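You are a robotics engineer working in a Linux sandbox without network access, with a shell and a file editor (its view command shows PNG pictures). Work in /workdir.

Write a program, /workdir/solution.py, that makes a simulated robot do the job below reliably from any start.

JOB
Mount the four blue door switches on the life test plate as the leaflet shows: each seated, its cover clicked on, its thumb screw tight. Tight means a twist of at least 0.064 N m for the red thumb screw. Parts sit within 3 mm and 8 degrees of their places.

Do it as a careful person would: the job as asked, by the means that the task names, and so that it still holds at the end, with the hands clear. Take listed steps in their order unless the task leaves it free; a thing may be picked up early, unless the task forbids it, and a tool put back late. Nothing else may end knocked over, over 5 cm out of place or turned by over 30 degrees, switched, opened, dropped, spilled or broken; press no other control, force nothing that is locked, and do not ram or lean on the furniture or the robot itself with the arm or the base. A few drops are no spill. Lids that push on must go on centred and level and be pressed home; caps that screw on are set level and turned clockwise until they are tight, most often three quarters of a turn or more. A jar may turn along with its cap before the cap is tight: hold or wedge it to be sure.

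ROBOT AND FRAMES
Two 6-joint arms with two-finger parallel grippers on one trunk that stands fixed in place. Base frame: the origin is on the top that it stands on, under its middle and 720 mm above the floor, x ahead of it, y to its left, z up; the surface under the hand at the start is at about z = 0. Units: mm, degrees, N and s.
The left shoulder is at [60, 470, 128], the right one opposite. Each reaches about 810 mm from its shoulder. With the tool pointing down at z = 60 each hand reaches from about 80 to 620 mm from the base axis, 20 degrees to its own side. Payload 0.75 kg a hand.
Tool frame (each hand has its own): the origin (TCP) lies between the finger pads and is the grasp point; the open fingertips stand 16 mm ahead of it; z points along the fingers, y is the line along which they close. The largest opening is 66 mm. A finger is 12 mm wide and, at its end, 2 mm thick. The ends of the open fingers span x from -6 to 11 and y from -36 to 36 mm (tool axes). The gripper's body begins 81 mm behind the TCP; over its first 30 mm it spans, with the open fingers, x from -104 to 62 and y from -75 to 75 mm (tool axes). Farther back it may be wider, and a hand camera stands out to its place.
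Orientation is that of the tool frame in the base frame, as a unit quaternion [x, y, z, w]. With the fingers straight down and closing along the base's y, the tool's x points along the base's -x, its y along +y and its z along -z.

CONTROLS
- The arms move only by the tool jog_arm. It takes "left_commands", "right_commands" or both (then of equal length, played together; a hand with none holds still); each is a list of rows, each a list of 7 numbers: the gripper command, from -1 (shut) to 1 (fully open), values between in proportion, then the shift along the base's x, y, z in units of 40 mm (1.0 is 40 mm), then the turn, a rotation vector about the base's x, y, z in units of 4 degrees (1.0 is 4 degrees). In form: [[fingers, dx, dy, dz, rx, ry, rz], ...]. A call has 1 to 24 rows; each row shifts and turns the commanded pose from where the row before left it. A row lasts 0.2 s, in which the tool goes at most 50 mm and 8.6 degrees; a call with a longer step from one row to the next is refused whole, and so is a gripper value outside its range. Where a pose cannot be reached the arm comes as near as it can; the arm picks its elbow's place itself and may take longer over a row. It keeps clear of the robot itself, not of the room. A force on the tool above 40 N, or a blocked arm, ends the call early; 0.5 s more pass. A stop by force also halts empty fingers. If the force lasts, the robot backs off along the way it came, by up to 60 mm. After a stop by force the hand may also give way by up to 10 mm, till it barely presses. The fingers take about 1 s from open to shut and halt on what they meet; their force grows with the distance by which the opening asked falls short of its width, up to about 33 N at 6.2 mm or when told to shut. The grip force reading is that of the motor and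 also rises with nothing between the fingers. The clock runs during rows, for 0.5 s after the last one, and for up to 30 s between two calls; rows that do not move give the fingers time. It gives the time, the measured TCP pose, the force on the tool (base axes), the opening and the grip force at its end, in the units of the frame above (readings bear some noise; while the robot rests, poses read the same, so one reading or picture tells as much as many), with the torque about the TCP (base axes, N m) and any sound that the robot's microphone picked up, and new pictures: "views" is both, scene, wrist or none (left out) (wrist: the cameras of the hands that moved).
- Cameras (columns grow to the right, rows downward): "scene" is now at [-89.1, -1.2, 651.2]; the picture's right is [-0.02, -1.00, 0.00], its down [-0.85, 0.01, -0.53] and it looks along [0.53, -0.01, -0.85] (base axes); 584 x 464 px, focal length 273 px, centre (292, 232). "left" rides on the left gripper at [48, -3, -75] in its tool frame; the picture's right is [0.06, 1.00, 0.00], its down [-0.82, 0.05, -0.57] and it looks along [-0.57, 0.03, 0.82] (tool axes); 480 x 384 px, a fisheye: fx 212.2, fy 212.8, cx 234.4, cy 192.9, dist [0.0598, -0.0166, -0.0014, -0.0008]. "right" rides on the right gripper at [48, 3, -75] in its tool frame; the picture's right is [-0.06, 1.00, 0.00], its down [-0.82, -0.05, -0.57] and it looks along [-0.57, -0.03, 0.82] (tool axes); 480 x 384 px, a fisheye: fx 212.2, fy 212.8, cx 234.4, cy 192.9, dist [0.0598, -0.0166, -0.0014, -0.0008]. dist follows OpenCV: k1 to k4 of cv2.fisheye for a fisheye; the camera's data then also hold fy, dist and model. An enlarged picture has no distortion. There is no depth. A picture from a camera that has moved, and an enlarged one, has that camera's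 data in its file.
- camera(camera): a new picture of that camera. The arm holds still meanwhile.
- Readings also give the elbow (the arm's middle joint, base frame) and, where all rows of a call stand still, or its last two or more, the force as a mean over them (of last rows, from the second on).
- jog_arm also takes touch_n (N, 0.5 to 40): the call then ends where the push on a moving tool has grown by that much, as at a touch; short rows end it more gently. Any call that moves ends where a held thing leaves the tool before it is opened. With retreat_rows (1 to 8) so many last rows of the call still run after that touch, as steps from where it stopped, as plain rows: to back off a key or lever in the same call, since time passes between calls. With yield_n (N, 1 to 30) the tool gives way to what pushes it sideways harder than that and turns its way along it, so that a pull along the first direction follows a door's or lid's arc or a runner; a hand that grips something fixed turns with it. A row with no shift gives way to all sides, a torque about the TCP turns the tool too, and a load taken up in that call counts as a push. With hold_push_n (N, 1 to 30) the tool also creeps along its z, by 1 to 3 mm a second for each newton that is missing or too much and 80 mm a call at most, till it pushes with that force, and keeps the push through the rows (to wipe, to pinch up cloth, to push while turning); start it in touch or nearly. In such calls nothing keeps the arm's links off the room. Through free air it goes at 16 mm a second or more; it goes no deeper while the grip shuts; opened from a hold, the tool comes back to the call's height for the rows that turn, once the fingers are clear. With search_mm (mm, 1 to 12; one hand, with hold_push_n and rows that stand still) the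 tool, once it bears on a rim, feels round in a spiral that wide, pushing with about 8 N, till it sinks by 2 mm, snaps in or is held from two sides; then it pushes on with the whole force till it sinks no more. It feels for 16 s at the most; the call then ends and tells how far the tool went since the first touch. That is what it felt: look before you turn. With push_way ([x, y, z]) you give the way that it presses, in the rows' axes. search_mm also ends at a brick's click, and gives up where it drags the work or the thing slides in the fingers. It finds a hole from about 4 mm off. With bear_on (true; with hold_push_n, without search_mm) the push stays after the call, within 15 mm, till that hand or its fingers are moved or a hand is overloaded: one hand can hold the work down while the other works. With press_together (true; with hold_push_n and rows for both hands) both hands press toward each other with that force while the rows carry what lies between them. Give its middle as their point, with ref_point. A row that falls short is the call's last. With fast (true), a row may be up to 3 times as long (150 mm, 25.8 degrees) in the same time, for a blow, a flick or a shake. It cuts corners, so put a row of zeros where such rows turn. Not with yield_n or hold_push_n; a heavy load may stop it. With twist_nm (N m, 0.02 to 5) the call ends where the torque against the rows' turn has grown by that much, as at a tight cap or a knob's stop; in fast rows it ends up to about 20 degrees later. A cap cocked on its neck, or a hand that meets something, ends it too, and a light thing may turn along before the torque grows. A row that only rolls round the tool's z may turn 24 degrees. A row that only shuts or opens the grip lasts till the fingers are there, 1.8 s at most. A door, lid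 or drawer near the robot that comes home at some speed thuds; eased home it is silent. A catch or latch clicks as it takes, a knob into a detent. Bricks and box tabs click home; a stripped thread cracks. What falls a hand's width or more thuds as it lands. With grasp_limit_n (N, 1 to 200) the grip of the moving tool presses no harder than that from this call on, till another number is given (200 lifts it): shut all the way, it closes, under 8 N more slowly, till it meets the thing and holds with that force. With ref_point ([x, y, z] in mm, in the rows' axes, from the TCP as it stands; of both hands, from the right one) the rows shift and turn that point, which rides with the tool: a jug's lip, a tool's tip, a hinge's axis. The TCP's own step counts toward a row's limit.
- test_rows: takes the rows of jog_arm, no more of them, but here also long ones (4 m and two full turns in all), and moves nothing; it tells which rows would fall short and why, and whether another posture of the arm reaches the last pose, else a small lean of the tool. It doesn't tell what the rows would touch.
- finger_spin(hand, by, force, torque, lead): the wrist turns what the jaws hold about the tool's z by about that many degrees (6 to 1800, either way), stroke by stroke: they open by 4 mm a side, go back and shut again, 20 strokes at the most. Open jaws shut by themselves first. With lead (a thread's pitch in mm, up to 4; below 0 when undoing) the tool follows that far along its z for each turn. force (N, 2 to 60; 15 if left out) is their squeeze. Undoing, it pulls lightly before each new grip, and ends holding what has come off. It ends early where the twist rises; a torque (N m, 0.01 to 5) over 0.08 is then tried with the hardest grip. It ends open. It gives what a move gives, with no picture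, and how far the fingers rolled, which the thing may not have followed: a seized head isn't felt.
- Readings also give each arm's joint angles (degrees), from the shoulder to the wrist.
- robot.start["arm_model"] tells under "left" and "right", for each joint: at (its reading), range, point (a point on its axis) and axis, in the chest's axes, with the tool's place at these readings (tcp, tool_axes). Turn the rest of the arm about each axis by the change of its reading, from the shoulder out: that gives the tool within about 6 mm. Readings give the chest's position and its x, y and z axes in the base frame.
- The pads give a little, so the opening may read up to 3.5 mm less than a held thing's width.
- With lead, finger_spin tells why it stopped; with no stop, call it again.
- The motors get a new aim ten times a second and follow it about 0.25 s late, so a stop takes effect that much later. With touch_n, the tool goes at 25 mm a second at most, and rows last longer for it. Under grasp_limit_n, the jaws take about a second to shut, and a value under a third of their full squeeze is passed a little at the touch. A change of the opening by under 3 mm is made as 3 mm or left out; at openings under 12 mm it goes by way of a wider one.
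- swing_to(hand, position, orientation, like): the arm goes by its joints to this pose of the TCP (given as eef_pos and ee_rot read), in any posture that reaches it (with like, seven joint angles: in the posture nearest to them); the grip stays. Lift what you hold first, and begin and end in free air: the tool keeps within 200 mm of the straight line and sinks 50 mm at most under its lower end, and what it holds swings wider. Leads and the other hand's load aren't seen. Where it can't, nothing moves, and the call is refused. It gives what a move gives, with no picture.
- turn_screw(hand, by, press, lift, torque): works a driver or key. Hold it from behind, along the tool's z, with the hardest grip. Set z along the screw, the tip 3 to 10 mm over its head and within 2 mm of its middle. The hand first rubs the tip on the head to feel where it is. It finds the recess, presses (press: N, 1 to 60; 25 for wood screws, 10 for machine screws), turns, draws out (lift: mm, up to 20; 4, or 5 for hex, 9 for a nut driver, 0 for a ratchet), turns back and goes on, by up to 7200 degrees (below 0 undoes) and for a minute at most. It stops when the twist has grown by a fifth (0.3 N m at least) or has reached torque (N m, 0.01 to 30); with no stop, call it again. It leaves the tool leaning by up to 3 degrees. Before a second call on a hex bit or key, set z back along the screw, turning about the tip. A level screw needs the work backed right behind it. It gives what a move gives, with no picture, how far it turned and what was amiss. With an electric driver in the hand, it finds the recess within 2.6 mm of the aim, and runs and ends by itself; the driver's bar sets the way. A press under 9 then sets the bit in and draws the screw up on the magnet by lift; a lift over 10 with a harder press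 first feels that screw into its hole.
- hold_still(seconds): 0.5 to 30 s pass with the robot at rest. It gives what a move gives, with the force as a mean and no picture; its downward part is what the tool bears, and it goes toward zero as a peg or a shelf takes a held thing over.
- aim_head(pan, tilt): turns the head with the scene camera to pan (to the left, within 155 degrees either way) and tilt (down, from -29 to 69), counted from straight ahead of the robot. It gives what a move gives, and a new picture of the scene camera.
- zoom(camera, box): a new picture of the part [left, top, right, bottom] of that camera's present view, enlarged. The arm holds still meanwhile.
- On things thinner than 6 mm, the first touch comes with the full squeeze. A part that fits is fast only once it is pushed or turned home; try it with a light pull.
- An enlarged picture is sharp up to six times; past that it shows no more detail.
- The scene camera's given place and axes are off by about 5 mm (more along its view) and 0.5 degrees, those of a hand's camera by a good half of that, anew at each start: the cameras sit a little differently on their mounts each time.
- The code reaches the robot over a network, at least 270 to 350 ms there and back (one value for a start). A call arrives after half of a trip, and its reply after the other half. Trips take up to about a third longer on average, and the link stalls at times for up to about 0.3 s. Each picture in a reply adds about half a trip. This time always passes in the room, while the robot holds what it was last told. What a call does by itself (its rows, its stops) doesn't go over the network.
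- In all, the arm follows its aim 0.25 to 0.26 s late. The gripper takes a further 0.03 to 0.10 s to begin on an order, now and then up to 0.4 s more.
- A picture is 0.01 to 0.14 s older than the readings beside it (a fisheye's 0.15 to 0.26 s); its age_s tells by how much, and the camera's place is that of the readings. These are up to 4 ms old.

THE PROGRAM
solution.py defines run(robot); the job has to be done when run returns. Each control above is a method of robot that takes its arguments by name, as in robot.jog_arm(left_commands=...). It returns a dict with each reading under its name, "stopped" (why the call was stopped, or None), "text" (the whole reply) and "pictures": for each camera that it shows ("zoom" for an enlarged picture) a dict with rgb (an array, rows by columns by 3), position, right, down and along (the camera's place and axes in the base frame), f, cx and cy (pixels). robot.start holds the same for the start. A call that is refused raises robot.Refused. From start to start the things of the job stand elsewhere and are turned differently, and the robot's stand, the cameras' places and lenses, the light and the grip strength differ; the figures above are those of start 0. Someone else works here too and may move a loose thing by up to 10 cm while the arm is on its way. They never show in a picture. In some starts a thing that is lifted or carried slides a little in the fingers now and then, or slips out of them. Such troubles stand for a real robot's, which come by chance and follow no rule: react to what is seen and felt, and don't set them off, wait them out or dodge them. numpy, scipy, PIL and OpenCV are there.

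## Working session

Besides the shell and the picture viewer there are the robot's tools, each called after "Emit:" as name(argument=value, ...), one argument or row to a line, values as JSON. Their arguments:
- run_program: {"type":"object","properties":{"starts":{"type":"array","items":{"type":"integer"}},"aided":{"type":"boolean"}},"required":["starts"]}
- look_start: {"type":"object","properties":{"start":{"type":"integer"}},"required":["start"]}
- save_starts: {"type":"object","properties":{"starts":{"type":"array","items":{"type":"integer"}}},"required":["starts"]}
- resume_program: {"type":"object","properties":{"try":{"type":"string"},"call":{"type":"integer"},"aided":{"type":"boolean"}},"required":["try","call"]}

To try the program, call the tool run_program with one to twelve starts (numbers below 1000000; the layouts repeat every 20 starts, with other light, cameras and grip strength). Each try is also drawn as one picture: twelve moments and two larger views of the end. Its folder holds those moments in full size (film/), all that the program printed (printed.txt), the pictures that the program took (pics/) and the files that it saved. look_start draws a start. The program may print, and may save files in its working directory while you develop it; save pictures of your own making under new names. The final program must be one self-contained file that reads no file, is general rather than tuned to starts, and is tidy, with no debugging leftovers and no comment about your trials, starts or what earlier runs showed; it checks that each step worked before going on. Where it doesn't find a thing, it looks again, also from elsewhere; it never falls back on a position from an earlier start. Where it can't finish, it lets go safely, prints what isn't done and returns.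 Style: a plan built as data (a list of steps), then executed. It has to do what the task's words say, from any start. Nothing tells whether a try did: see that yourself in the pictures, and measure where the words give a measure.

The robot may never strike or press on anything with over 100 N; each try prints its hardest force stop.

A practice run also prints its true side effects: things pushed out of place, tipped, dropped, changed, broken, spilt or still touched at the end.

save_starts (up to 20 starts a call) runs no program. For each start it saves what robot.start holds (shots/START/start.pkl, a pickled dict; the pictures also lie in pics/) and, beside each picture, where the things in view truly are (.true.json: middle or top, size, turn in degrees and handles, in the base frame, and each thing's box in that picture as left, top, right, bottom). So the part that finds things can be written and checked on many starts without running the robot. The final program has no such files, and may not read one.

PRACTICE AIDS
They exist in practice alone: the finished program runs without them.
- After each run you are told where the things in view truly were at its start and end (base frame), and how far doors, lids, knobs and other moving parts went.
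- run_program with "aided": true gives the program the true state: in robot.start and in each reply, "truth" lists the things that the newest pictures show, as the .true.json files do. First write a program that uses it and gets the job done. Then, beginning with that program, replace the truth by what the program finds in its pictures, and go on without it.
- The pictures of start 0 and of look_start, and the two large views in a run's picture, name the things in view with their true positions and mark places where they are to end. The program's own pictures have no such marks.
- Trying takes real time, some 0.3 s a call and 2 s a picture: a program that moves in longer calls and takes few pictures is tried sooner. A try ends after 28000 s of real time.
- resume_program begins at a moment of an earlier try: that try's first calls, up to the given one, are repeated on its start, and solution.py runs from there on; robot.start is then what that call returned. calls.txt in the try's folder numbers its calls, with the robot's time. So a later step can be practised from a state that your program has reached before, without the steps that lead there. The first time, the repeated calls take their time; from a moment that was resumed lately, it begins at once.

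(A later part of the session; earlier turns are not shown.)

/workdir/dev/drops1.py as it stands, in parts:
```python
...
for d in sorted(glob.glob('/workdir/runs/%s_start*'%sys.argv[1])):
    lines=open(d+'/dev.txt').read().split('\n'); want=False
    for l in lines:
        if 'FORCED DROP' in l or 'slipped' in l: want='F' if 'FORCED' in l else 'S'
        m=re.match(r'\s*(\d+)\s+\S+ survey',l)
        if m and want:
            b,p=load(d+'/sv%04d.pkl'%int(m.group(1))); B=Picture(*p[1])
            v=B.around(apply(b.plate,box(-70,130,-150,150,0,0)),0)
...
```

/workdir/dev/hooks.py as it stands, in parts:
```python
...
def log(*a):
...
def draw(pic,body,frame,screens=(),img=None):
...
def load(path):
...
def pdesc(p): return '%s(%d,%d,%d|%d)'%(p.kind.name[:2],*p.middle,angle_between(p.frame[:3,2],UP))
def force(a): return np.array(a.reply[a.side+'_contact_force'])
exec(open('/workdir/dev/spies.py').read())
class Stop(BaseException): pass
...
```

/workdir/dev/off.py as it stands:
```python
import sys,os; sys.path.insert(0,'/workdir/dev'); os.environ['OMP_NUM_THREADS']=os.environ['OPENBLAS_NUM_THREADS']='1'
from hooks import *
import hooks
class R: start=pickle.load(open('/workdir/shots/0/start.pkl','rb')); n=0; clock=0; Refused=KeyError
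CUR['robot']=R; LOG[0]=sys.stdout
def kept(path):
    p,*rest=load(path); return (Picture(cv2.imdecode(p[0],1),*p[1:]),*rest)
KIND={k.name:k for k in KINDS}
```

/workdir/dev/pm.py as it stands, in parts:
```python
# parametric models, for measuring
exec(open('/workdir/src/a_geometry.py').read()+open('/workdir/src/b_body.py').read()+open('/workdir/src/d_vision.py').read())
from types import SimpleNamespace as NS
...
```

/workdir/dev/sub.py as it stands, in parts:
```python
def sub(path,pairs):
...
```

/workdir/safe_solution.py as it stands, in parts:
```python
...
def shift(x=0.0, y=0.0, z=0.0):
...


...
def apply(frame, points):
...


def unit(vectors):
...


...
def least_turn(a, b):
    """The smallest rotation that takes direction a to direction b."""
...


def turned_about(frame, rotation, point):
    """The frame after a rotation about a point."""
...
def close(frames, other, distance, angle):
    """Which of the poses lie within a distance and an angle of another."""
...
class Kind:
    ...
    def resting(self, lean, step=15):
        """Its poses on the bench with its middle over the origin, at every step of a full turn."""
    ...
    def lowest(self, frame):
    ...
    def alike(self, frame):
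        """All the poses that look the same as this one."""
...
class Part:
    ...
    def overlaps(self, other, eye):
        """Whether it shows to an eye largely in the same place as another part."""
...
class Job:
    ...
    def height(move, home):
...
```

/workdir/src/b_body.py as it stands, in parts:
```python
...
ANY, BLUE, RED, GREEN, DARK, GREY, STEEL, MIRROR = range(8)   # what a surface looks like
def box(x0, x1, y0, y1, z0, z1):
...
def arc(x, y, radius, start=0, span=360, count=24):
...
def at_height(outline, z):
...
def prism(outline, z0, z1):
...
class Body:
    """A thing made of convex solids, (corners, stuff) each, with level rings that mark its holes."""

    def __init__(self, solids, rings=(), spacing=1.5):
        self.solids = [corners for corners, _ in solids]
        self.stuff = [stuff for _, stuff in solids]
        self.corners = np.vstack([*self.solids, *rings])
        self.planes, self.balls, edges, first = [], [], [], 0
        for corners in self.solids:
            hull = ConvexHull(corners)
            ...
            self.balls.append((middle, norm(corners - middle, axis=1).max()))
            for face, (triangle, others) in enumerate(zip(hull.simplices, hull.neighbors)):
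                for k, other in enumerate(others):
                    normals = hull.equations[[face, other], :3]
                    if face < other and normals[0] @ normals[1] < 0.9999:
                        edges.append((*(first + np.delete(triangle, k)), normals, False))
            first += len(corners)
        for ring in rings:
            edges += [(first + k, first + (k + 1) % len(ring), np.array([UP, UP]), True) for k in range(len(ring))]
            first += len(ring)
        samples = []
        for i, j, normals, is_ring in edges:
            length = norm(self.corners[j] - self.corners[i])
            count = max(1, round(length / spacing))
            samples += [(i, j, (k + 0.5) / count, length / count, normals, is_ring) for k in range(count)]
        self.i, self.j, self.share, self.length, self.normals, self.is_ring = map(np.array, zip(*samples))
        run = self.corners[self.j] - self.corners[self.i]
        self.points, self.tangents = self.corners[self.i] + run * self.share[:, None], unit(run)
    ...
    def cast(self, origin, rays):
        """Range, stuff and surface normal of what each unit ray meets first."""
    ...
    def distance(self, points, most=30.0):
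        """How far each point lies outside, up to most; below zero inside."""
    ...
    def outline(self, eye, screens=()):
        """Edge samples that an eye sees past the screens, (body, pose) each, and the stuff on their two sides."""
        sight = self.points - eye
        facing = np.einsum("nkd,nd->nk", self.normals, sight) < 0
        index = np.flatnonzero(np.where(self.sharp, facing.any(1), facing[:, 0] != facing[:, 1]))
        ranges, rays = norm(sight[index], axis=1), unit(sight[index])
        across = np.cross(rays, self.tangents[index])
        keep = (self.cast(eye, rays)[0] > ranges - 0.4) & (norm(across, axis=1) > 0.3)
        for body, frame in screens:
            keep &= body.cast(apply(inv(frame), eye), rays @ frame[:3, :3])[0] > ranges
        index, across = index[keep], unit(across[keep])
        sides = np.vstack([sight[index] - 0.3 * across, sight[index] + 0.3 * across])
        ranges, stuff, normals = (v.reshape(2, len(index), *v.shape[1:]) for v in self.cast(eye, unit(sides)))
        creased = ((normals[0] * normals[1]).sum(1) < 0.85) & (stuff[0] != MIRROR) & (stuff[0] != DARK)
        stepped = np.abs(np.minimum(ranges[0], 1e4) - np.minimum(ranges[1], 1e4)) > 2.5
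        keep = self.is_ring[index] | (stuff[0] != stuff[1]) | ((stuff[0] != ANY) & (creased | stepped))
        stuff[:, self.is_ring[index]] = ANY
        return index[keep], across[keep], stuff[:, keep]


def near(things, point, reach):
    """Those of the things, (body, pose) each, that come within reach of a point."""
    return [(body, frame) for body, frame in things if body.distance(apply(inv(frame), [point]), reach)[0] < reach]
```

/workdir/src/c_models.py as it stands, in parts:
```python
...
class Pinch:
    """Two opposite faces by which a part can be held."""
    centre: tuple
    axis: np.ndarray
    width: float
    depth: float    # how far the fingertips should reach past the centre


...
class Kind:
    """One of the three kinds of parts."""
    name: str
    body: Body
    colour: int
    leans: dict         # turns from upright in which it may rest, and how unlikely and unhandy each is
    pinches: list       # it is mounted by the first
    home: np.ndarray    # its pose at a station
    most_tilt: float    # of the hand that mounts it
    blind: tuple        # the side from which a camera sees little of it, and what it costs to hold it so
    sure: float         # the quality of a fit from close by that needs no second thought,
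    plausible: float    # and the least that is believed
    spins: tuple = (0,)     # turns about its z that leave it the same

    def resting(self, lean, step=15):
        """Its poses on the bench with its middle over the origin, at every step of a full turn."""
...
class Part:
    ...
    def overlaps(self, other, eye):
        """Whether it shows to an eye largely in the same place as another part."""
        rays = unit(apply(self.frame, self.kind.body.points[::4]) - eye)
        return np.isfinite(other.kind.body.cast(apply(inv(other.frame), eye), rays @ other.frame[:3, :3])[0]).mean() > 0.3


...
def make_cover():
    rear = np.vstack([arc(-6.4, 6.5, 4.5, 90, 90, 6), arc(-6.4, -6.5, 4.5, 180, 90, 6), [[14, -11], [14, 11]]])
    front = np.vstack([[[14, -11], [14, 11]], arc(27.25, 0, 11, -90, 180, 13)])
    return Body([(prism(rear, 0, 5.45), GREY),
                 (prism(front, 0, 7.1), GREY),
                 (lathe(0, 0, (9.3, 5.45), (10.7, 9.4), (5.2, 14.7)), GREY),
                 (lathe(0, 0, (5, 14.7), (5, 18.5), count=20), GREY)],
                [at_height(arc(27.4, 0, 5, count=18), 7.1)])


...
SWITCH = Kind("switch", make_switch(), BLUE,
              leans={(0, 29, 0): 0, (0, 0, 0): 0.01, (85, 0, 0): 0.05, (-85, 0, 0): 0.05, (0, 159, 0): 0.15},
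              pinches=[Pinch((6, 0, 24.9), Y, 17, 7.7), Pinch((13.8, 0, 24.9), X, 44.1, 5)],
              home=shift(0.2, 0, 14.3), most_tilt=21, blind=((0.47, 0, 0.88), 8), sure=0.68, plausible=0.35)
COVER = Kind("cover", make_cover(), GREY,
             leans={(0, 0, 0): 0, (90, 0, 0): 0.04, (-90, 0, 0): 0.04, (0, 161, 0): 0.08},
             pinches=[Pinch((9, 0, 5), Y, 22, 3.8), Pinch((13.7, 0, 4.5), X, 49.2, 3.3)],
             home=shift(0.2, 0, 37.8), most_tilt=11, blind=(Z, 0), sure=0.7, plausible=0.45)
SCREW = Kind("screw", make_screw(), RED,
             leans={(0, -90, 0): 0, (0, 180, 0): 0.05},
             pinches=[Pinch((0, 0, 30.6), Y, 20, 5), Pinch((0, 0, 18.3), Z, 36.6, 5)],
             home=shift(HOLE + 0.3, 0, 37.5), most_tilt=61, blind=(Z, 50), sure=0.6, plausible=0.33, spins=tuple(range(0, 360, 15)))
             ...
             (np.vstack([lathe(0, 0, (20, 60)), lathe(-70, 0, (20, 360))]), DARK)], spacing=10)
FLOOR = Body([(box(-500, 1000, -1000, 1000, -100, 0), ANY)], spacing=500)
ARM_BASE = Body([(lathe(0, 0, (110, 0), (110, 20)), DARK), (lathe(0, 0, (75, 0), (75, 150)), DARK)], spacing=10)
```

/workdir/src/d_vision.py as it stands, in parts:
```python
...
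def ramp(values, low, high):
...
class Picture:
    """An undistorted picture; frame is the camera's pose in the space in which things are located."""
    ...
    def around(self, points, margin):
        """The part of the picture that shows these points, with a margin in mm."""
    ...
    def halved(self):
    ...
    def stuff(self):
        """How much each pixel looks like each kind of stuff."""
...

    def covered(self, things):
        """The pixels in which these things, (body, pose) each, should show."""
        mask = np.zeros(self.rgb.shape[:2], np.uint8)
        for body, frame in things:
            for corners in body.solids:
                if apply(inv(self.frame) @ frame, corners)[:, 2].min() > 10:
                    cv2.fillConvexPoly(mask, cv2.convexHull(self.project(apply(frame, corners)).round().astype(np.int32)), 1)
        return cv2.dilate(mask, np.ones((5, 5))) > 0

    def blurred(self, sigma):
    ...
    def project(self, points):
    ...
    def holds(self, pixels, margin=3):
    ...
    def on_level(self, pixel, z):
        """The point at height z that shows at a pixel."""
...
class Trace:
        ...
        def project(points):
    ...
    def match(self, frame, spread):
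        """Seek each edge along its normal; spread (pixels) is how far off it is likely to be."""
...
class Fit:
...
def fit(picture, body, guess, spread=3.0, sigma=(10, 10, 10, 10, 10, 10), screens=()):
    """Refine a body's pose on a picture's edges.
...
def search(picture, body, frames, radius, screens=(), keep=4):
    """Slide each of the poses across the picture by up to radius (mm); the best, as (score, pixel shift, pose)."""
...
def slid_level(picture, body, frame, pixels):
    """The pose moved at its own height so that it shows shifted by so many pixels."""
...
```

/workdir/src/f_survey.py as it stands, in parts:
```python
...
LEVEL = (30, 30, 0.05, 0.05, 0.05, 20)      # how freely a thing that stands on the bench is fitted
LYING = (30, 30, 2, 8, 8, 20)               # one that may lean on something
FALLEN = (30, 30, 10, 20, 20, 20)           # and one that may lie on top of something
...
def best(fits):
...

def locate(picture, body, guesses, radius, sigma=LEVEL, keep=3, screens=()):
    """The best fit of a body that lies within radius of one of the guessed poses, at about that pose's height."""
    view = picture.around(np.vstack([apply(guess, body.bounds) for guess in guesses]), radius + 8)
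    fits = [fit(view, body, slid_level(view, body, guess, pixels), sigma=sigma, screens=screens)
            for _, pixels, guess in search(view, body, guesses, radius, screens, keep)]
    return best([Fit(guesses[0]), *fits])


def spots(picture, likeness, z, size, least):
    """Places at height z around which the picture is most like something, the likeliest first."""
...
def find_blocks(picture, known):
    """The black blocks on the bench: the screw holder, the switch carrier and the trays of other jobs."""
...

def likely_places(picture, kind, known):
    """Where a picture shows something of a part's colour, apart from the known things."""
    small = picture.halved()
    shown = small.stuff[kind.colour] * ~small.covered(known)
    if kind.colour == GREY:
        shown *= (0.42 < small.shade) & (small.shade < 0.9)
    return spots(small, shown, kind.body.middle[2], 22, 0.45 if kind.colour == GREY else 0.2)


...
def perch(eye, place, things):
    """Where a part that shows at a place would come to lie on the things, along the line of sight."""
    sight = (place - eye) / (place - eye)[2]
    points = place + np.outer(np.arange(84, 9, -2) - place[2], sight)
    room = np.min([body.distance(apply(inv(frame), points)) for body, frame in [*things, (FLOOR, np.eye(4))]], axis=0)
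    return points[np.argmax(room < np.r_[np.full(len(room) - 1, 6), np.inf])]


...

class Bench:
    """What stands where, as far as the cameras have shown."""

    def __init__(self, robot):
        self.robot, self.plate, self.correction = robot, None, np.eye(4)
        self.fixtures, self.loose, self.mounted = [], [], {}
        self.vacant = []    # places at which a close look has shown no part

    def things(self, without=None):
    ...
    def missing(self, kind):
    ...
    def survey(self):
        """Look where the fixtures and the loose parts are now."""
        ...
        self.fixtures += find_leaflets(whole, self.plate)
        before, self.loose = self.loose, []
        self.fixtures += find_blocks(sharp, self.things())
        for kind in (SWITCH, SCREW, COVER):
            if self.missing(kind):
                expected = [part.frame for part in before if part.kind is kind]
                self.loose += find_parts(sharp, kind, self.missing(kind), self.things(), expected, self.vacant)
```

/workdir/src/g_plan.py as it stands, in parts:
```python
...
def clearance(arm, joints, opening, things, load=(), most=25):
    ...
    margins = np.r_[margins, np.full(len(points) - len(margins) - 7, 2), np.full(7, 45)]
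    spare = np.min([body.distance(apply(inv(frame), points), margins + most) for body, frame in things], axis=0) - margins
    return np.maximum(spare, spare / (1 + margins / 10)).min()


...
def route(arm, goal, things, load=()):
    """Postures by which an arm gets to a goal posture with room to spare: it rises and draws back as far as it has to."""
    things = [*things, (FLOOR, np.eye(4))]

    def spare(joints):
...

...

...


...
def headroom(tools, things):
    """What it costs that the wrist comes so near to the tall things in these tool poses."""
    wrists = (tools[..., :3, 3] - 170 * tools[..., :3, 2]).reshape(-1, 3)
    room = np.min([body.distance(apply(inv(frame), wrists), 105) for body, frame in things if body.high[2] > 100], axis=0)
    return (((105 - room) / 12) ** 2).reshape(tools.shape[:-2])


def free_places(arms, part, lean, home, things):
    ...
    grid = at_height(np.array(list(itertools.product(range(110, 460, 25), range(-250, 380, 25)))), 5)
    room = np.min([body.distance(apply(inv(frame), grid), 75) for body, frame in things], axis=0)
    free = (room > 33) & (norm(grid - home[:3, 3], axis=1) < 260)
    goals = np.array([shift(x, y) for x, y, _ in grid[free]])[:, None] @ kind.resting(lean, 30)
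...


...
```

View /tmp/d.png

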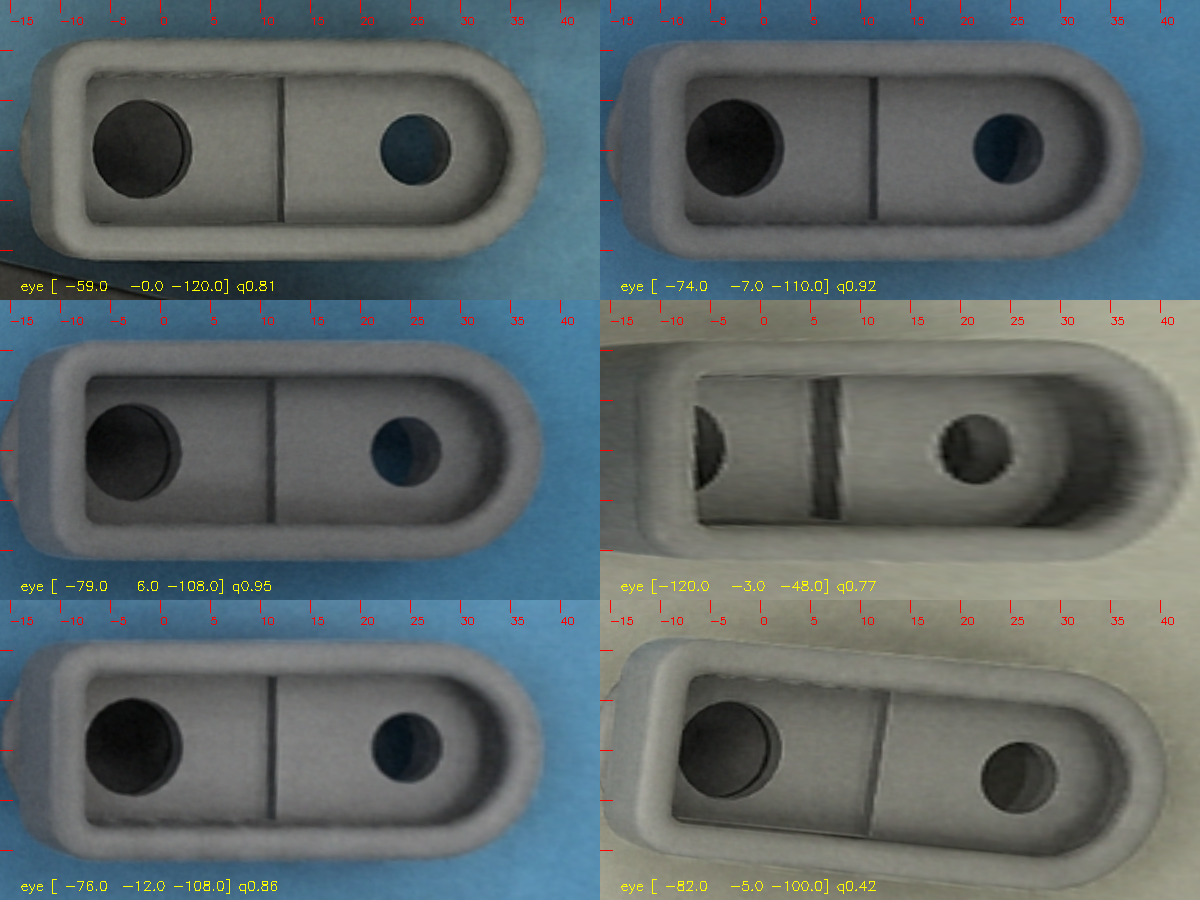

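```bash
cd /workdir; rm -rf snap/src_before_038; cp -r src snap/src_before_038; cat dev/sub.py; cat > /tmp/e1.py <<'EOF'
import sys; sys.path.insert(0,'/workdir/dev')
from sub import sub
sub('/workdir/src/b_body.py',[
('''with level rings that mark its holes."""''','''with rings that mark its holes (anticlockwise from outside)."""'''),
('''            edges += [(first + k, first + (k + 1) % len(ring), np.array([UP, UP]), True) for k in range(len(ring))]
''','''            outward = unit(np.cross(ring[1] - ring[0], ring[2] - ring[1]))
            edges += [(first + k, first + (k + 1) % len(ring), np.array([outward, outward]), True) for k in range(len(ring))]
'''),
('''        keep = (self.cast(eye, rays)[0] > ranges - 0.4) & (norm(across, axis=1) > 0.3)
        for body, frame in screens:
            keep &= body.cast(apply(inv(frame), eye), rays @ frame[:3, :3])[0] > ranges
''','''        keep = self.cast(eye, rays)[0] > ranges - np.where(self.is_ring[index], 5.5, 0.4)
        keep &= (norm(across, axis=1) > 0.3) & (range_to(screens, eye, rays) > ranges)
'''),
('''def near(things, point, reach):
    """Those of the things, (body, pose) each, that come within reach of a point."""
    return [(body, frame) for body, frame in things if body.distance(apply(inv(frame), [point]), reach)[0] < reach]
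''','''def range_to(things, eye, rays):
    """How far each unit ray gets from an eye among the things, (body, pose) each."""
    ranges = [body.cast(apply(inv(frame), eye), rays @ frame[:3, :3])[0] for body, frame in things]
    return np.min([np.full(len(rays), np.inf), *ranges], axis=0)


def distance_to(things, points, most=30.0):
    """How far each point lies from the nearest of the things, up to most."""
    flat = np.reshape(points, (-1, 3))
    return np.min([body.distance(apply(inv(frame), flat), most) for body, frame in things], axis=0).reshape(np.shape(points)[:-1])


def near(things, point, reach):
    """Those of the things that come within reach of a point."""
    return [thing for thing in things if distance_to([thing], point, reach) < reach]
'''),
])
sub('/workdir/src/c_models.py',[
('''    depth: float    # how far the fingertips should reach past the centre
''','''    depth: float    # how far the fingertips should reach past the centre,
    least: float    # and how far they must
'''),
('''    pinches: list       # it is mounted by the first
''','''    tips: tuple         # turns from which it falls into the first of those by itself
    pinches: list       # it is mounted by the first
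'''),
('''        return np.isfinite(other.kind.body.cast(apply(inv(other.frame), eye), rays @ other.frame[:3, :3])[0]).mean() > 0.3
''','''        return np.isfinite(range_to([(other.kind.body, other.frame)], eye, rays)).mean() > 0.3
'''),
('''    return Body([(prism(rear, 0, 5.45), GREY),
''','''    hollow = np.vstack([[[-7.5, 7.4], [-7.5, -7.4]], arc(27.3, 0, 7.4, -90, 180, 9)])
    underside = [at_height(hollow, 0), at_height(arc(0, 0, 4.9, count=14), 3.9), at_height(arc(27.4, 0, 3.5, count=12), 2.8)]
    return Body([(prism(rear, 0, 5.45), GREY),
'''),
('''                [at_height(arc(27.4, 0, 5, count=18), 7.1)])''','''                [at_height(arc(27.4, 0, 5, count=18), 7.1), *(ring[::-1] for ring in underside)])'''),
('''(0, 159, 0): 0.15},
              pinches=[Pinch((6, 0, 24.9), Y, 17, 7.7), Pinch((13.8, 0, 24.9), X, 44.1, 5)],''','''(0, 159, 0): 0.12}, tips=((0, 70, 0),),
              pinches=[Pinch((6, 0, 24.9), Y, 17, 7.7, 2.5), Pinch((13.8, 0, 24.9), X, 44.1, 7, 4)],'''),
('''(0, 161, 0): 0.08},
             pinches=[Pinch((9, 0, 5), Y, 22, 3.8), Pinch((13.7, 0, 4.5), X, 49.2, 3.3)],''','''(0, 161, 0): 0.04},
             tips=((35, 0, 0), (-35, 0, 0), (0, 62, 0)),
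             pinches=[Pinch((9, 0, 5), Y, 22, 3.8, 1), Pinch((13.7, 0, 3.6), X, 49.2, 6, 2)],'''),
('''(0, 180, 0): 0.05},
             pinches=[Pinch((0, 0, 30.6), Y, 20, 5), Pinch((0, 0, 18.3), Z, 36.6, 5)],''','''(0, 180, 0): 0.05}, tips=((0, -120, 0),),
             pinches=[Pinch((0, 0, 30.6), Y, 20, 5, 1.5), Pinch((0, 0, 18.3), Z, 36.6, 5, 3)],'''),
('''FLOOR = Body([(box(-500, 1000, -1000, 1000, -100, 0), ANY)], spacing=500)''','''FLOOR = (Body([(box(-500, 1000, -1000, 1000, -100, 0), ANY)], spacing=500), np.eye(4))'''),
])
sub('/workdir/src/g_plan.py',[
('''    spare = np.min([body.distance(apply(inv(frame), points), margins + most) for body, frame in things], axis=0) - margins
''','''    spare = distance_to(things, points, margins + most) - margins
'''),
('''    things = [*things, (FLOOR, np.eye(4))]
''','''    things = [*things, FLOOR]
'''),
('''    wrists = (tools[..., :3, 3] - 170 * tools[..., :3, 2]).reshape(-1, 3)
    room = np.min([body.distance(apply(inv(frame), wrists), 105) for body, frame in things if body.high[2] > 100], axis=0)
    return (((105 - room) / 12) ** 2).reshape(tools.shape[:-2])
''','''    room = distance_to([thing for thing in things if thing[0].high[2] > 100], tools[..., :3, 3] - 170 * tools[..., :3, 2], 105)
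    return ((105 - room) / 12) ** 2
'''),
('''    room = np.min([body.distance(apply(inv(frame), grid), 75) for body, frame in things], axis=0)
''','''    room = distance_to(things, grid, 75)
'''),
])
sub('/workdir/src/f_survey.py',[
('''    room = np.min([body.distance(apply(inv(frame), points)) for body, frame in [*things, (FLOOR, np.eye(4))]], axis=0)
''','''    room = distance_to([*things, FLOOR], points)
'''),
])
EOF
python3 /tmp/e1.py; cat dev/sv3.py; cat dev/sim_plan.py
```

```text
def sub(path,pairs):
    s=open(path).read()
    for a,b in pairs:
        assert s.count(a)==1,(path,a,s.count(a))
        s=s.replace(a,b)
    open(path,'w').write(s)
"""regression of first surveys against layout truth"""
from off import *
import glob
from lay import things
NAME={'switch':'blue door switch','cover':'grey switch cover','screw':'red thumb screw'}
for d in sys.argv[1:] or sorted(glob.glob('/workdir/runs/03[0-9]_*')):
    fs=sorted(glob.glob(d+'/sv*.pkl'))
    if not fs or int(fs[0][-8:-4])>40: continue
    b,pics=load(fs[0]); pics=[Picture(*p) for p in pics]; CUR['scene']=pics
    b.robot=None; b.pictures=lambda:pics; b.loose=[]; b.vacant=[]
    t=time.process_time(); Bench.survey.__closure__[1].cell_contents(b) if 0 else [c.cell_contents for c in Bench.survey.__closure__ if c.cell_contents.__name__=='survey'][0](b); t=time.process_time()-t
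    T=things(int(d.split('start')[-1])%20); out=[]
    off=np.median([min((np.array(x['centre'][:2])-p.middle[:2] for x in T if x['name']==NAME[p.kind.name]),key=norm,default=np.array([99,99])) for p in b.loose],0)
    for p in b.loose:
        e=min((norm(np.array(x['centre'][:2])-p.middle[:2]-off) for x in T if x['name']==NAME[p.kind.name]),default=99)
        out.append(pdesc(p)+('!%d'%e if e>7 else ''))
    print(d[-11:],'%.0fs'%t,[b.missing(k) for k in KINDS],off,[('H' if x is HOLDER else 'C' if x is CARRIER else 'L' if x is LEAFLET else 'T%dx%d'%tuple(2*x.high[:2]))+'(%d,%d)'%tuple(f[:2,3]) for x,f in b.fixtures[4:]],' '.join(out),flush=True)
"""offline: survey + plan the whole job with perfect execution"""
from data import *
TRUE={0:(301,50),1:(301,50),2:(301,50),15:(301,50),4:(201,50),5:(201,50),7:(301,150),13:(251,50),16:(251,100)}
class R: start=pickle.load(open('/workdir/shots/0/start.pkl','rb'))
def make(s):
    b=Bench(R); B,W=bench(s),whole(s); b.pictures=lambda:(W,B)
    f=find_plate(B); F=shift(*TRUE[s]); B.frame=W.frame=F@inv(shift(*f.frame[:3,3])@turn(z=rotvec(f.frame)[2]))@B.frame; b.plate=F
    t=time.time(); b.survey(); t1=time.time(); b.survey(); print('start',s,'survey %.1f %.1f'%(t1-t,time.time()-t1),[b.missing(k) for k in KINDS])
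    return b
def desc(m):
    q=m.arm.solve(m.tool); q2=m.arm.solve(m.goal@m.grasp)
    return '%s %s(%d,%d) p%d o%d t%d->%s(%d,%d) t%d c%.1f'%(m.arm.side[0],m.part.kind.name[:2],*m.part.middle[:2],m.part.kind.pinches.index(m.pinch) if m.pinch is m.part.kind.pinches[0] else 1,m.opening,tilt(m.tool),'M' if m.mounts else 'S',*apply(m.goal,m.part.kind.body.middle)[:2],tilt(m.goal@m.grasp),m.cost)
def simulate(b,arms,quiet=False):
    n=0
    for kind in KINDS:
        for stn in STATIONS:
            home=b.home(kind,stn); log=[]; t=time.time()
            for hop in range(5):
                parts=[p for p in b.loose if p.kind is kind]
                job=Job.__new__(Job); job.arms={a.side:a for a in arms}; job.bench=b; job.failures=[]
                m=job.choose(parts,home)
                if not m: print('  STUCK',kind.name,[p.middle.round() for p in parts]); return
                log.append(desc(m)); m.part.frame=m.goal; m.part.laid+=(m.goal,); n+=1
                if m.mounts: b.loose.remove(m.part); b.mounted[kind,stn]=m.part; break
            else: print('  LOOP')
            if not quiet or len(log)>1 or m.cost>12: print('  ',stn,' | '.join(log),'%.1fs'%(time.time()-t))
    print('  moves',n)
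if __name__=='__main__':
    arms=[Arm(R,'left'),Arm(R,'right')]
    for s in [int(a) for a in sys.argv[1:]]: simulate(make(s),arms,True)
```

```bash
cd /workdir; cat > /tmp/e2.py <<'EOF'
import sys,re; sys.path.insert(0,'/workdir/dev')
from sub import sub
p='/workdir/src/f_survey.py'
s=open(p).read()
a=s.index('def likely_places'); b=s.index('class Bench:')
new='''def likely_places(picture, kind, known, new=1):
    """Where a picture shows something of a part's colour, apart from the known things; new marks the pixels that count."""
    small = picture.halved()
    shown = small.stuff[kind.colour] * ~small.covered(known) * new
    if kind.colour == GREY:
        shown *= (0.42 * np.isscalar(new) < small.shade) & (small.shade < 0.9)
    return spots(small, shown, kind.body.middle[2], 22, 0.45 if kind.colour == GREY else 0.2)


def believable(picture, kind, found, things):
    """The fit slid along the line of sight till the part rests on the things.

    It counts the less, the worse that goes and the less of it shows.
    """
    eye, points = picture.frame[:3, 3], apply(found.frame, kind.body.points[::4])
    slides = np.outer(np.arange(-18, 19), unit(points.mean(0) - eye))
    room = distance_to([*things, FLOOR], points + slides[:, None])
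    doubts = (norm(slides, axis=1) / 6) ** 2 + np.maximum(-room - 1, 0).sum(1) / 2 + (np.maximum(room.min(1), 0) / 1.5) ** 2
    slide = slides[doubts.argmin()]
    sight = points + slide - eye
    shown = picture.holds(picture.project(points)) & (range_to(things, eye, unit(sight)) > norm(sight, axis=1) - 2)
    shown &= np.isinf(range_to([thing for thing in things if thing[0] is kind.body], eye, unit(sight)))
    return Fit(shift(*slide) @ found.frame, found.quality * ramp(shown.mean(), 0.25, 0.6) - 0.015 * doubts.min())


def identify(picture, kind, place, things, rare, screens=()):
    """The best fit of a part that lies on the bench about at a place, in one of its usual or of its rare ways."""
    fits = [Fit(shift(*place))]
    for lean, rarity in kind.leans.items():
        if (rarity > 0.02) == rare:
            for found in candidates(picture, kind.body, shift(*place[:2]) @ kind.resting(lean), 20, LYING, 2, [*things, *screens]):
                fits.append(believable(picture, kind, Fit(found.frame, found.quality - rarity), things))
    return best(fits)


def perch(eye, place, things):
    """Where a part that shows at a place would come to lie on the things, along the line of sight."""
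    sight = (place - eye) / (place - eye)[2]
    points = place + np.outer(np.arange(84, 9, -2) - place[2], sight)
    room = distance_to([*things, FLOOR], points)
    return points[np.argmax(room < np.r_[np.full(len(room) - 1, 6), np.inf])]


def squared(picture, kind, found, screens):
    """The fit with the part resting squarely on the bench, unless the picture speaks against that."""
    frame = kind.alike(found.frame)[0]
    middle = apply(frame, kind.body.middle)
    up = max((frame[:3, :3] @ rot(lean)[2] for lean in kind.leans), key=lambda up: up[2])
    square = turned_about(frame, least_turn(up, UP), middle)
    square = shift(*picture.on_level(picture.project(middle), middle[2] - kind.lowest(square)) - middle) @ square
    rested = fit(picture, kind.body, square, 1.5, (30, 30, 0.8, 0.4, 0.4, 20), screens)
    return Fit(rested.frame if rested.quality > found.quality - 0.06 and kind.lowest(frame) < 5 else frame, found.quality)


def recognise(picture, kind, place, things, fingers, expected=()):
    """The best fit of a part in a close picture: as expected, or else resting on the bench, or else fallen onto something."""
    things = near(things, place, 70)
    screens, found = [fingers, *things], Fit(shift(*place))
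    if expected:
        found = believable(picture, kind, locate(picture, kind.body, expected, 14, LYING, 2, screens), things)
    for rare in (False, True):
        if found.quality < kind.sure - 0.08 * rare:
            found = best([found, identify(picture, kind, place, things, rare, [fingers])])
    if found.quality < kind.sure - 0.08 and near(things, place, 25):
        for fallen in candidates(picture, kind.body, shift(*place) @ kind.tumbled, 18, FALLEN, 20, screens):
            fallen = fit(picture, kind.body, fallen.frame, 2, FALLEN, screens)
            found = best([found, believable(picture, kind, Fit(fallen.frame, fallen.quality - 0.04), things)])
    return squared(picture, kind, found, screens)


def find_parts(picture, kind, count, known, expected, places, trusting):
    """Up to count loose parts of a kind among the known things: at the expected poses, or else at the likely places."""
    sure, least = (0.62, 0.5) if kind.colour == GREY else (0.6, 0.3)
    fits = [locate(picture, kind.body, [frame], 5, (30, 30, 0.3, 3, 3, 20), 1, near(known, frame[:3, 3], 60)) for frame in expected]

    def chosen(lenient):
        parts = []
        for k, found in sorted(enumerate(fits), key=lambda item: -item[1].quality):
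            part = Part(kind, found.frame)
            if found.quality > (least if k < lenient else sure) and not any(part.overlaps(other, picture.frame[:3, 3]) for other in parts):
                parts.append(part)
        return parts[:count]

    for rare, place in itertools.product((False, True), places[:count + 12]):
        parts = chosen(0)
        if len(parts) < count and all(norm(part.middle - place) > 24 for part in parts):
            fits.append(identify(picture, kind, place, near(known, place, 50), rare))
    return chosen(len(fits) if trusting else len(expected))


'''
s=s[:a]+new+s[b:]
open(p,'w').write(s)
sub(p,[
('''def locate(picture, body, guesses, radius, sigma=LEVEL, keep=3, screens=()):
    """The best fit of a body that lies within radius of one of the guessed poses, at about that pose's height."""
    view = picture.around(np.vstack([apply(guess, body.bounds) for guess in guesses]), radius + 8)
    fits = [fit(view, body, slid_level(view, body, guess, pixels), sigma=sigma, screens=screens)
            for _, pixels, guess in search(view, body, guesses, radius, screens, keep)]
    return best([Fit(guesses[0]), *fits])
''','''def candidates(picture, body, guesses, radius, sigma=LEVEL, keep=3, screens=()):
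    """Likely fits of a body that lies within radius of one of the guessed poses, at about that pose's height."""
    view = picture.around(np.vstack([apply(guess, body.bounds) for guess in guesses]), radius + 8)
    return [fit(view, body, slid_level(view, body, guess, pixels), sigma=sigma, screens=screens)
            for _, pixels, guess in search(view, body, guesses, radius, screens, keep)]


def locate(picture, body, guesses, *options, **more):
    return best([Fit(guesses[0]), *candidates(picture, body, guesses, *options, **more)])
'''),
('''        self.vacant = []    # places at which a close look has shown no part
''','''        self.first = self.last = None   # pictures of the first and the last survey
'''),
('''        before, self.loose = self.loose, []
        self.fixtures += find_blocks(sharp, self.things())
        for kind in (SWITCH, SCREW, COVER):
            if self.missing(kind):
                expected = [part.frame for part in before if part.kind is kind]
                self.loose += find_parts(sharp, kind, self.missing(kind), self.things(), expected, self.vacant)
''','''        before, self.loose = self.loose, []
        self.first, self.last = self.first or sharp, sharp
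        self.fixtures += find_blocks(sharp, self.things())
        for kind in (SWITCH, SCREW, COVER):
            if self.missing(kind):
                expected = [part.frame for part in before if part.kind is kind]
                self.loose += find_parts(sharp, kind, self.missing(kind), self.things(), expected, self.suspects(kind), sharp is self.first)

    def suspects(self, kind):
        """Places at which something of a part's colour has turned up that is none of the known things."""
        if self.last is self.first:
            return likely_places(self.last, kind, [thing for thing in self.things() if thing[0] is not PLATE])
        parts = [(body, frame) for body, frame in self.things() if body in [kind.body for kind in KINDS] or body.high[2] > 45]
        places = likely_places(self.last, kind, parts, self.last.halved().differs(self.first.halved()))
        return [perch(self.last.frame[:3, 3], place, self.things()) for place in places]
'''),
])
sub('/workdir/src/d_vision.py',[
('''    def covered(self, things):''','''    def differs(self, earlier):
        """How clearly each pixel has changed since an earlier picture from the same place."""
        change = np.log((self.blurred(1.0) + 12) / (earlier.blurred(1.0) + 12))
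        return ramp(np.abs(change - np.median(change, axis=(0, 1))).max(2), 0.12, 0.25)

    def covered(self, things):'''),
])
EOF
python3 /tmp/e2.py; cd dev; cat > sus1.py <<'EOF'
"""re-run the surveys after drops; show what is found and what is suspected"""
from off import *
import glob,re
orig=[c.cell_contents for c in Bench.survey.__closure__ if c.cell_contents.__name__=='survey'][0]
globals()['likely_places']=hooks.likely_places=[c.cell_contents for c in hooks.likely_places.__closure__ if c.cell_contents.__name__=='likely_places'][0]
tiles=[]
for d in sorted(glob.glob('/workdir/runs/034_start*')):
    if sys.argv[2:] and d[-2:] not in sys.argv[2:]: continue
    lines=open(d+'/dev.txt').read().split('\n'); want=False
    fs=sorted(glob.glob(d+'/sv*.pkl')); first=Picture(*load(fs[0])[1][1])
    for l in lines:
        if 'FORCED DROP' in l or 'slipped' in l: want=True
        m=re.match(r'\s*(\d+)\s+\S+ survey',l)
        if m and want:
            want=False; n=int(m.group(1))
            b,p=load(d+'/sv%04d.pkl'%n); pics=[Picture(*x) for x in p]
            prev=load([f for f in fs if int(f[-8:-4])<n][-1])[0]
            b.loose=[x for x in b.loose if any(close(x.frame,y.frame,6,30 if x.kind is not SCREW else 181) for y in load(fs[0])[0].loose)]
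            b.pictures=lambda:pics; b.first=first; t=time.process_time(); old=list(b.loose); orig(b)
            sus={k.name:b.suspects(k) for k in KINDS if b.missing(k)}
            print(d[-2:],n,'%.0fs'%(time.process_time()-t),[b.missing(k) for k in KINDS],'new',[pdesc(x) for x in b.loose if not any(norm(x.middle-y.middle)<6 for y in old)],{k:[tuple(x.round().astype(int).tolist()) for x in v] for k,v in sus.items()},flush=True)
            v=pics[1].around(apply(b.plate,box(-70,130,-150,150,0,0)),0); im=v.rgb[...,::-1].copy()
            for x in b.loose: draw(v,x.kind.body,x.frame,img=im)
            for k in sus:
                for i,x in enumerate(sus[k]): cv2.circle(im,tuple(v.project(x).astype(int).tolist()),6,(0,255,255) if i==0 else (0,128,255),2)
            im=cv2.resize(im,(280,160),interpolation=cv2.INTER_AREA); cv2.putText(im,'%s:%d'%(d[-2:],n),(2,12),0,.45,(0,0,255),1,cv2.LINE_AA); tiles.append(im)
n=6; tiles+=[tiles[0]*0]*(-len(tiles)%n)
cv2.imwrite(sys.argv[1],np.vstack([np.hstack(tiles[i:i+n]) for i in range(0,len(tiles),n)]))
EOF
(python3 sus1.py /tmp/d1.png 31 32 33 34 35 > /tmp/s1.txt 2>&1 &  python3 sus1.py /tmp/d2.png 37 38 39 41 42 45 47 > /tmp/s2.txt 2>&1; wait); cat /tmp/s1.txt /tmp/s2.txt; python3 -c "
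import cv2,numpy as np
cv2.imwrite('/tmp/d.png',np.vstack([cv2.imread('/tmp/d1.png'),cv2.imread('/tmp/d2.png')]))"
```

```text
31 123 7s [1, 0, 0] new [] {'switch': [(307, 41, 16)]}
31 243 5s [1, 0, 0] new [] {'switch': [(266, 196, 10)]}
31 325 6s [0, 1, 0] new [] {'cover': [(285, -80, 10)]}
32 99 6s [1, 0, 0] new [] {'switch': [(321, -2, 26)]}
32 204 5s [1, 0, 0] new [] {'switch': [(313, 108, 16)]}
32 312 6s [0, 1, 0] new [] {'cover': [(296, -1, 16), (152, 325, 10)]}
32 374 7s [0, 2, 0] new [] {'cover': [(295, -2, 16), (315, 102, 16)]}
33 123 6s [1, 0, 0] new [] {'switch': [(229, 28, 32)]}
33 174 5s [0, 0, 0] new ['sw(324,-35,8|85)'] {}
33 324 4s [0, 1, 0] new [] {'cover': [(257, 3, 32)]}
34 100 6s [1, 0, 0] new [] {'switch': [(312, -8, 16)]}
35 168 6s [2, 0, 0] new [] {'switch': [(376, -26, 10)]}
35 198 6s [3, 0, 0] new [] {'switch': [(432, -73, 10)]}
35 263 6s [3, 0, 0] new [] {'switch': [(400, 5, 20)]}
35 296 9s [3, 0, 0] new ['co(326,-138,9|1)'] {'switch': [(400, 5, 20), (425, -64, 10)]}
35 352 6s [3, 0, 0] new ['co(326,-138,9|1)'] {'switch': [(400, 5, 20)]}
35 516 6s [1, 0, 0] new ['co(326,-138,9|1)'] {'switch': [(397, 5, 20)]}
35 591 6s [1, 0, 0] new ['co(326,-138,9|1)'] {'switch': [(273, 328, 10)]}
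35 701 5s [0, 1, 0] new [] {'cover': [(400, 11, 10)]}
35 810 8s [0, 1, 0] new [] {'cover': [(296, 54, 16), (400, 8, 10), (282, 27, 16)]}
37 100 7s [1, 1, 0] new [] {'switch': [(277, -99, 10)], 'cover': []}
37 175 13s [2, 1, 0] new ['sc(373,89,9|89)'] {'switch': [(372, 50, 10), (277, -99, 10)], 'cover': [(167, 157, 10), (390, 38, 10), (284, -77, 10)]}
38 99 6s [1, 0, 0] new [] {'switch': [(315, 53, 16)]}
38 126 6s [0, 0, 0] new ['sw(297,-33,8|83)'] {}
38 176 7s [0, 0, 0] new ['sw(297,-33,8|83)', 'sw(329,94,23|28)'] {}
39 122 3s [0, 0, 0] new [] {}
39 170 3s [0, 0, 0] new ['sw(317,70,31|2)'] {}
39 238 4s [0, 0, 0] new ['sw(316,122,31|1)'] {}
39 327 5s [0, 1, 0] new [] {'cover': [(296, -7, 16)]}
41 128 7s [1, 0, 0] new [] {'switch': [(314, 45, 16)]}
41 268 6s [1, 1, 0] new [] {'switch': [(362, 102, 34)], 'cover': []}
42 99 7s [1, 0, 1] new [] {'switch': [(387, -10, 10)], 'screw': [(396, -42, 10)]}
45 229 7s [1, 0, 0] new [] {'switch': [(265, 46, 10)]}
45 336 7s [1, 0, 0] new [] {'switch': [(220, 108, 16)]}
45 593 6s [0, 1, 0] new [] {'cover': [(213, 49, 16)]}
45 685 9s [0, 2, 0] new [] {'cover': [(215, 51, 16), (219, 109, 20)]}
47 100 6s [1, 0, 0] new [] {'switch': [(225, 81, 10)]}
47 211 7s [2, 0, 0] new [] {'switch': [(185, 265, 10), (304, 188, 28)]}
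47 341 4s [0, 0, 0] new ['co(383,209,5|161)'] {}
47 450 7s [0, 1, 0] new ['co(383,209,6|162)'] {'cover': [(284, 207, 32), (319, 217, 16)]}
```

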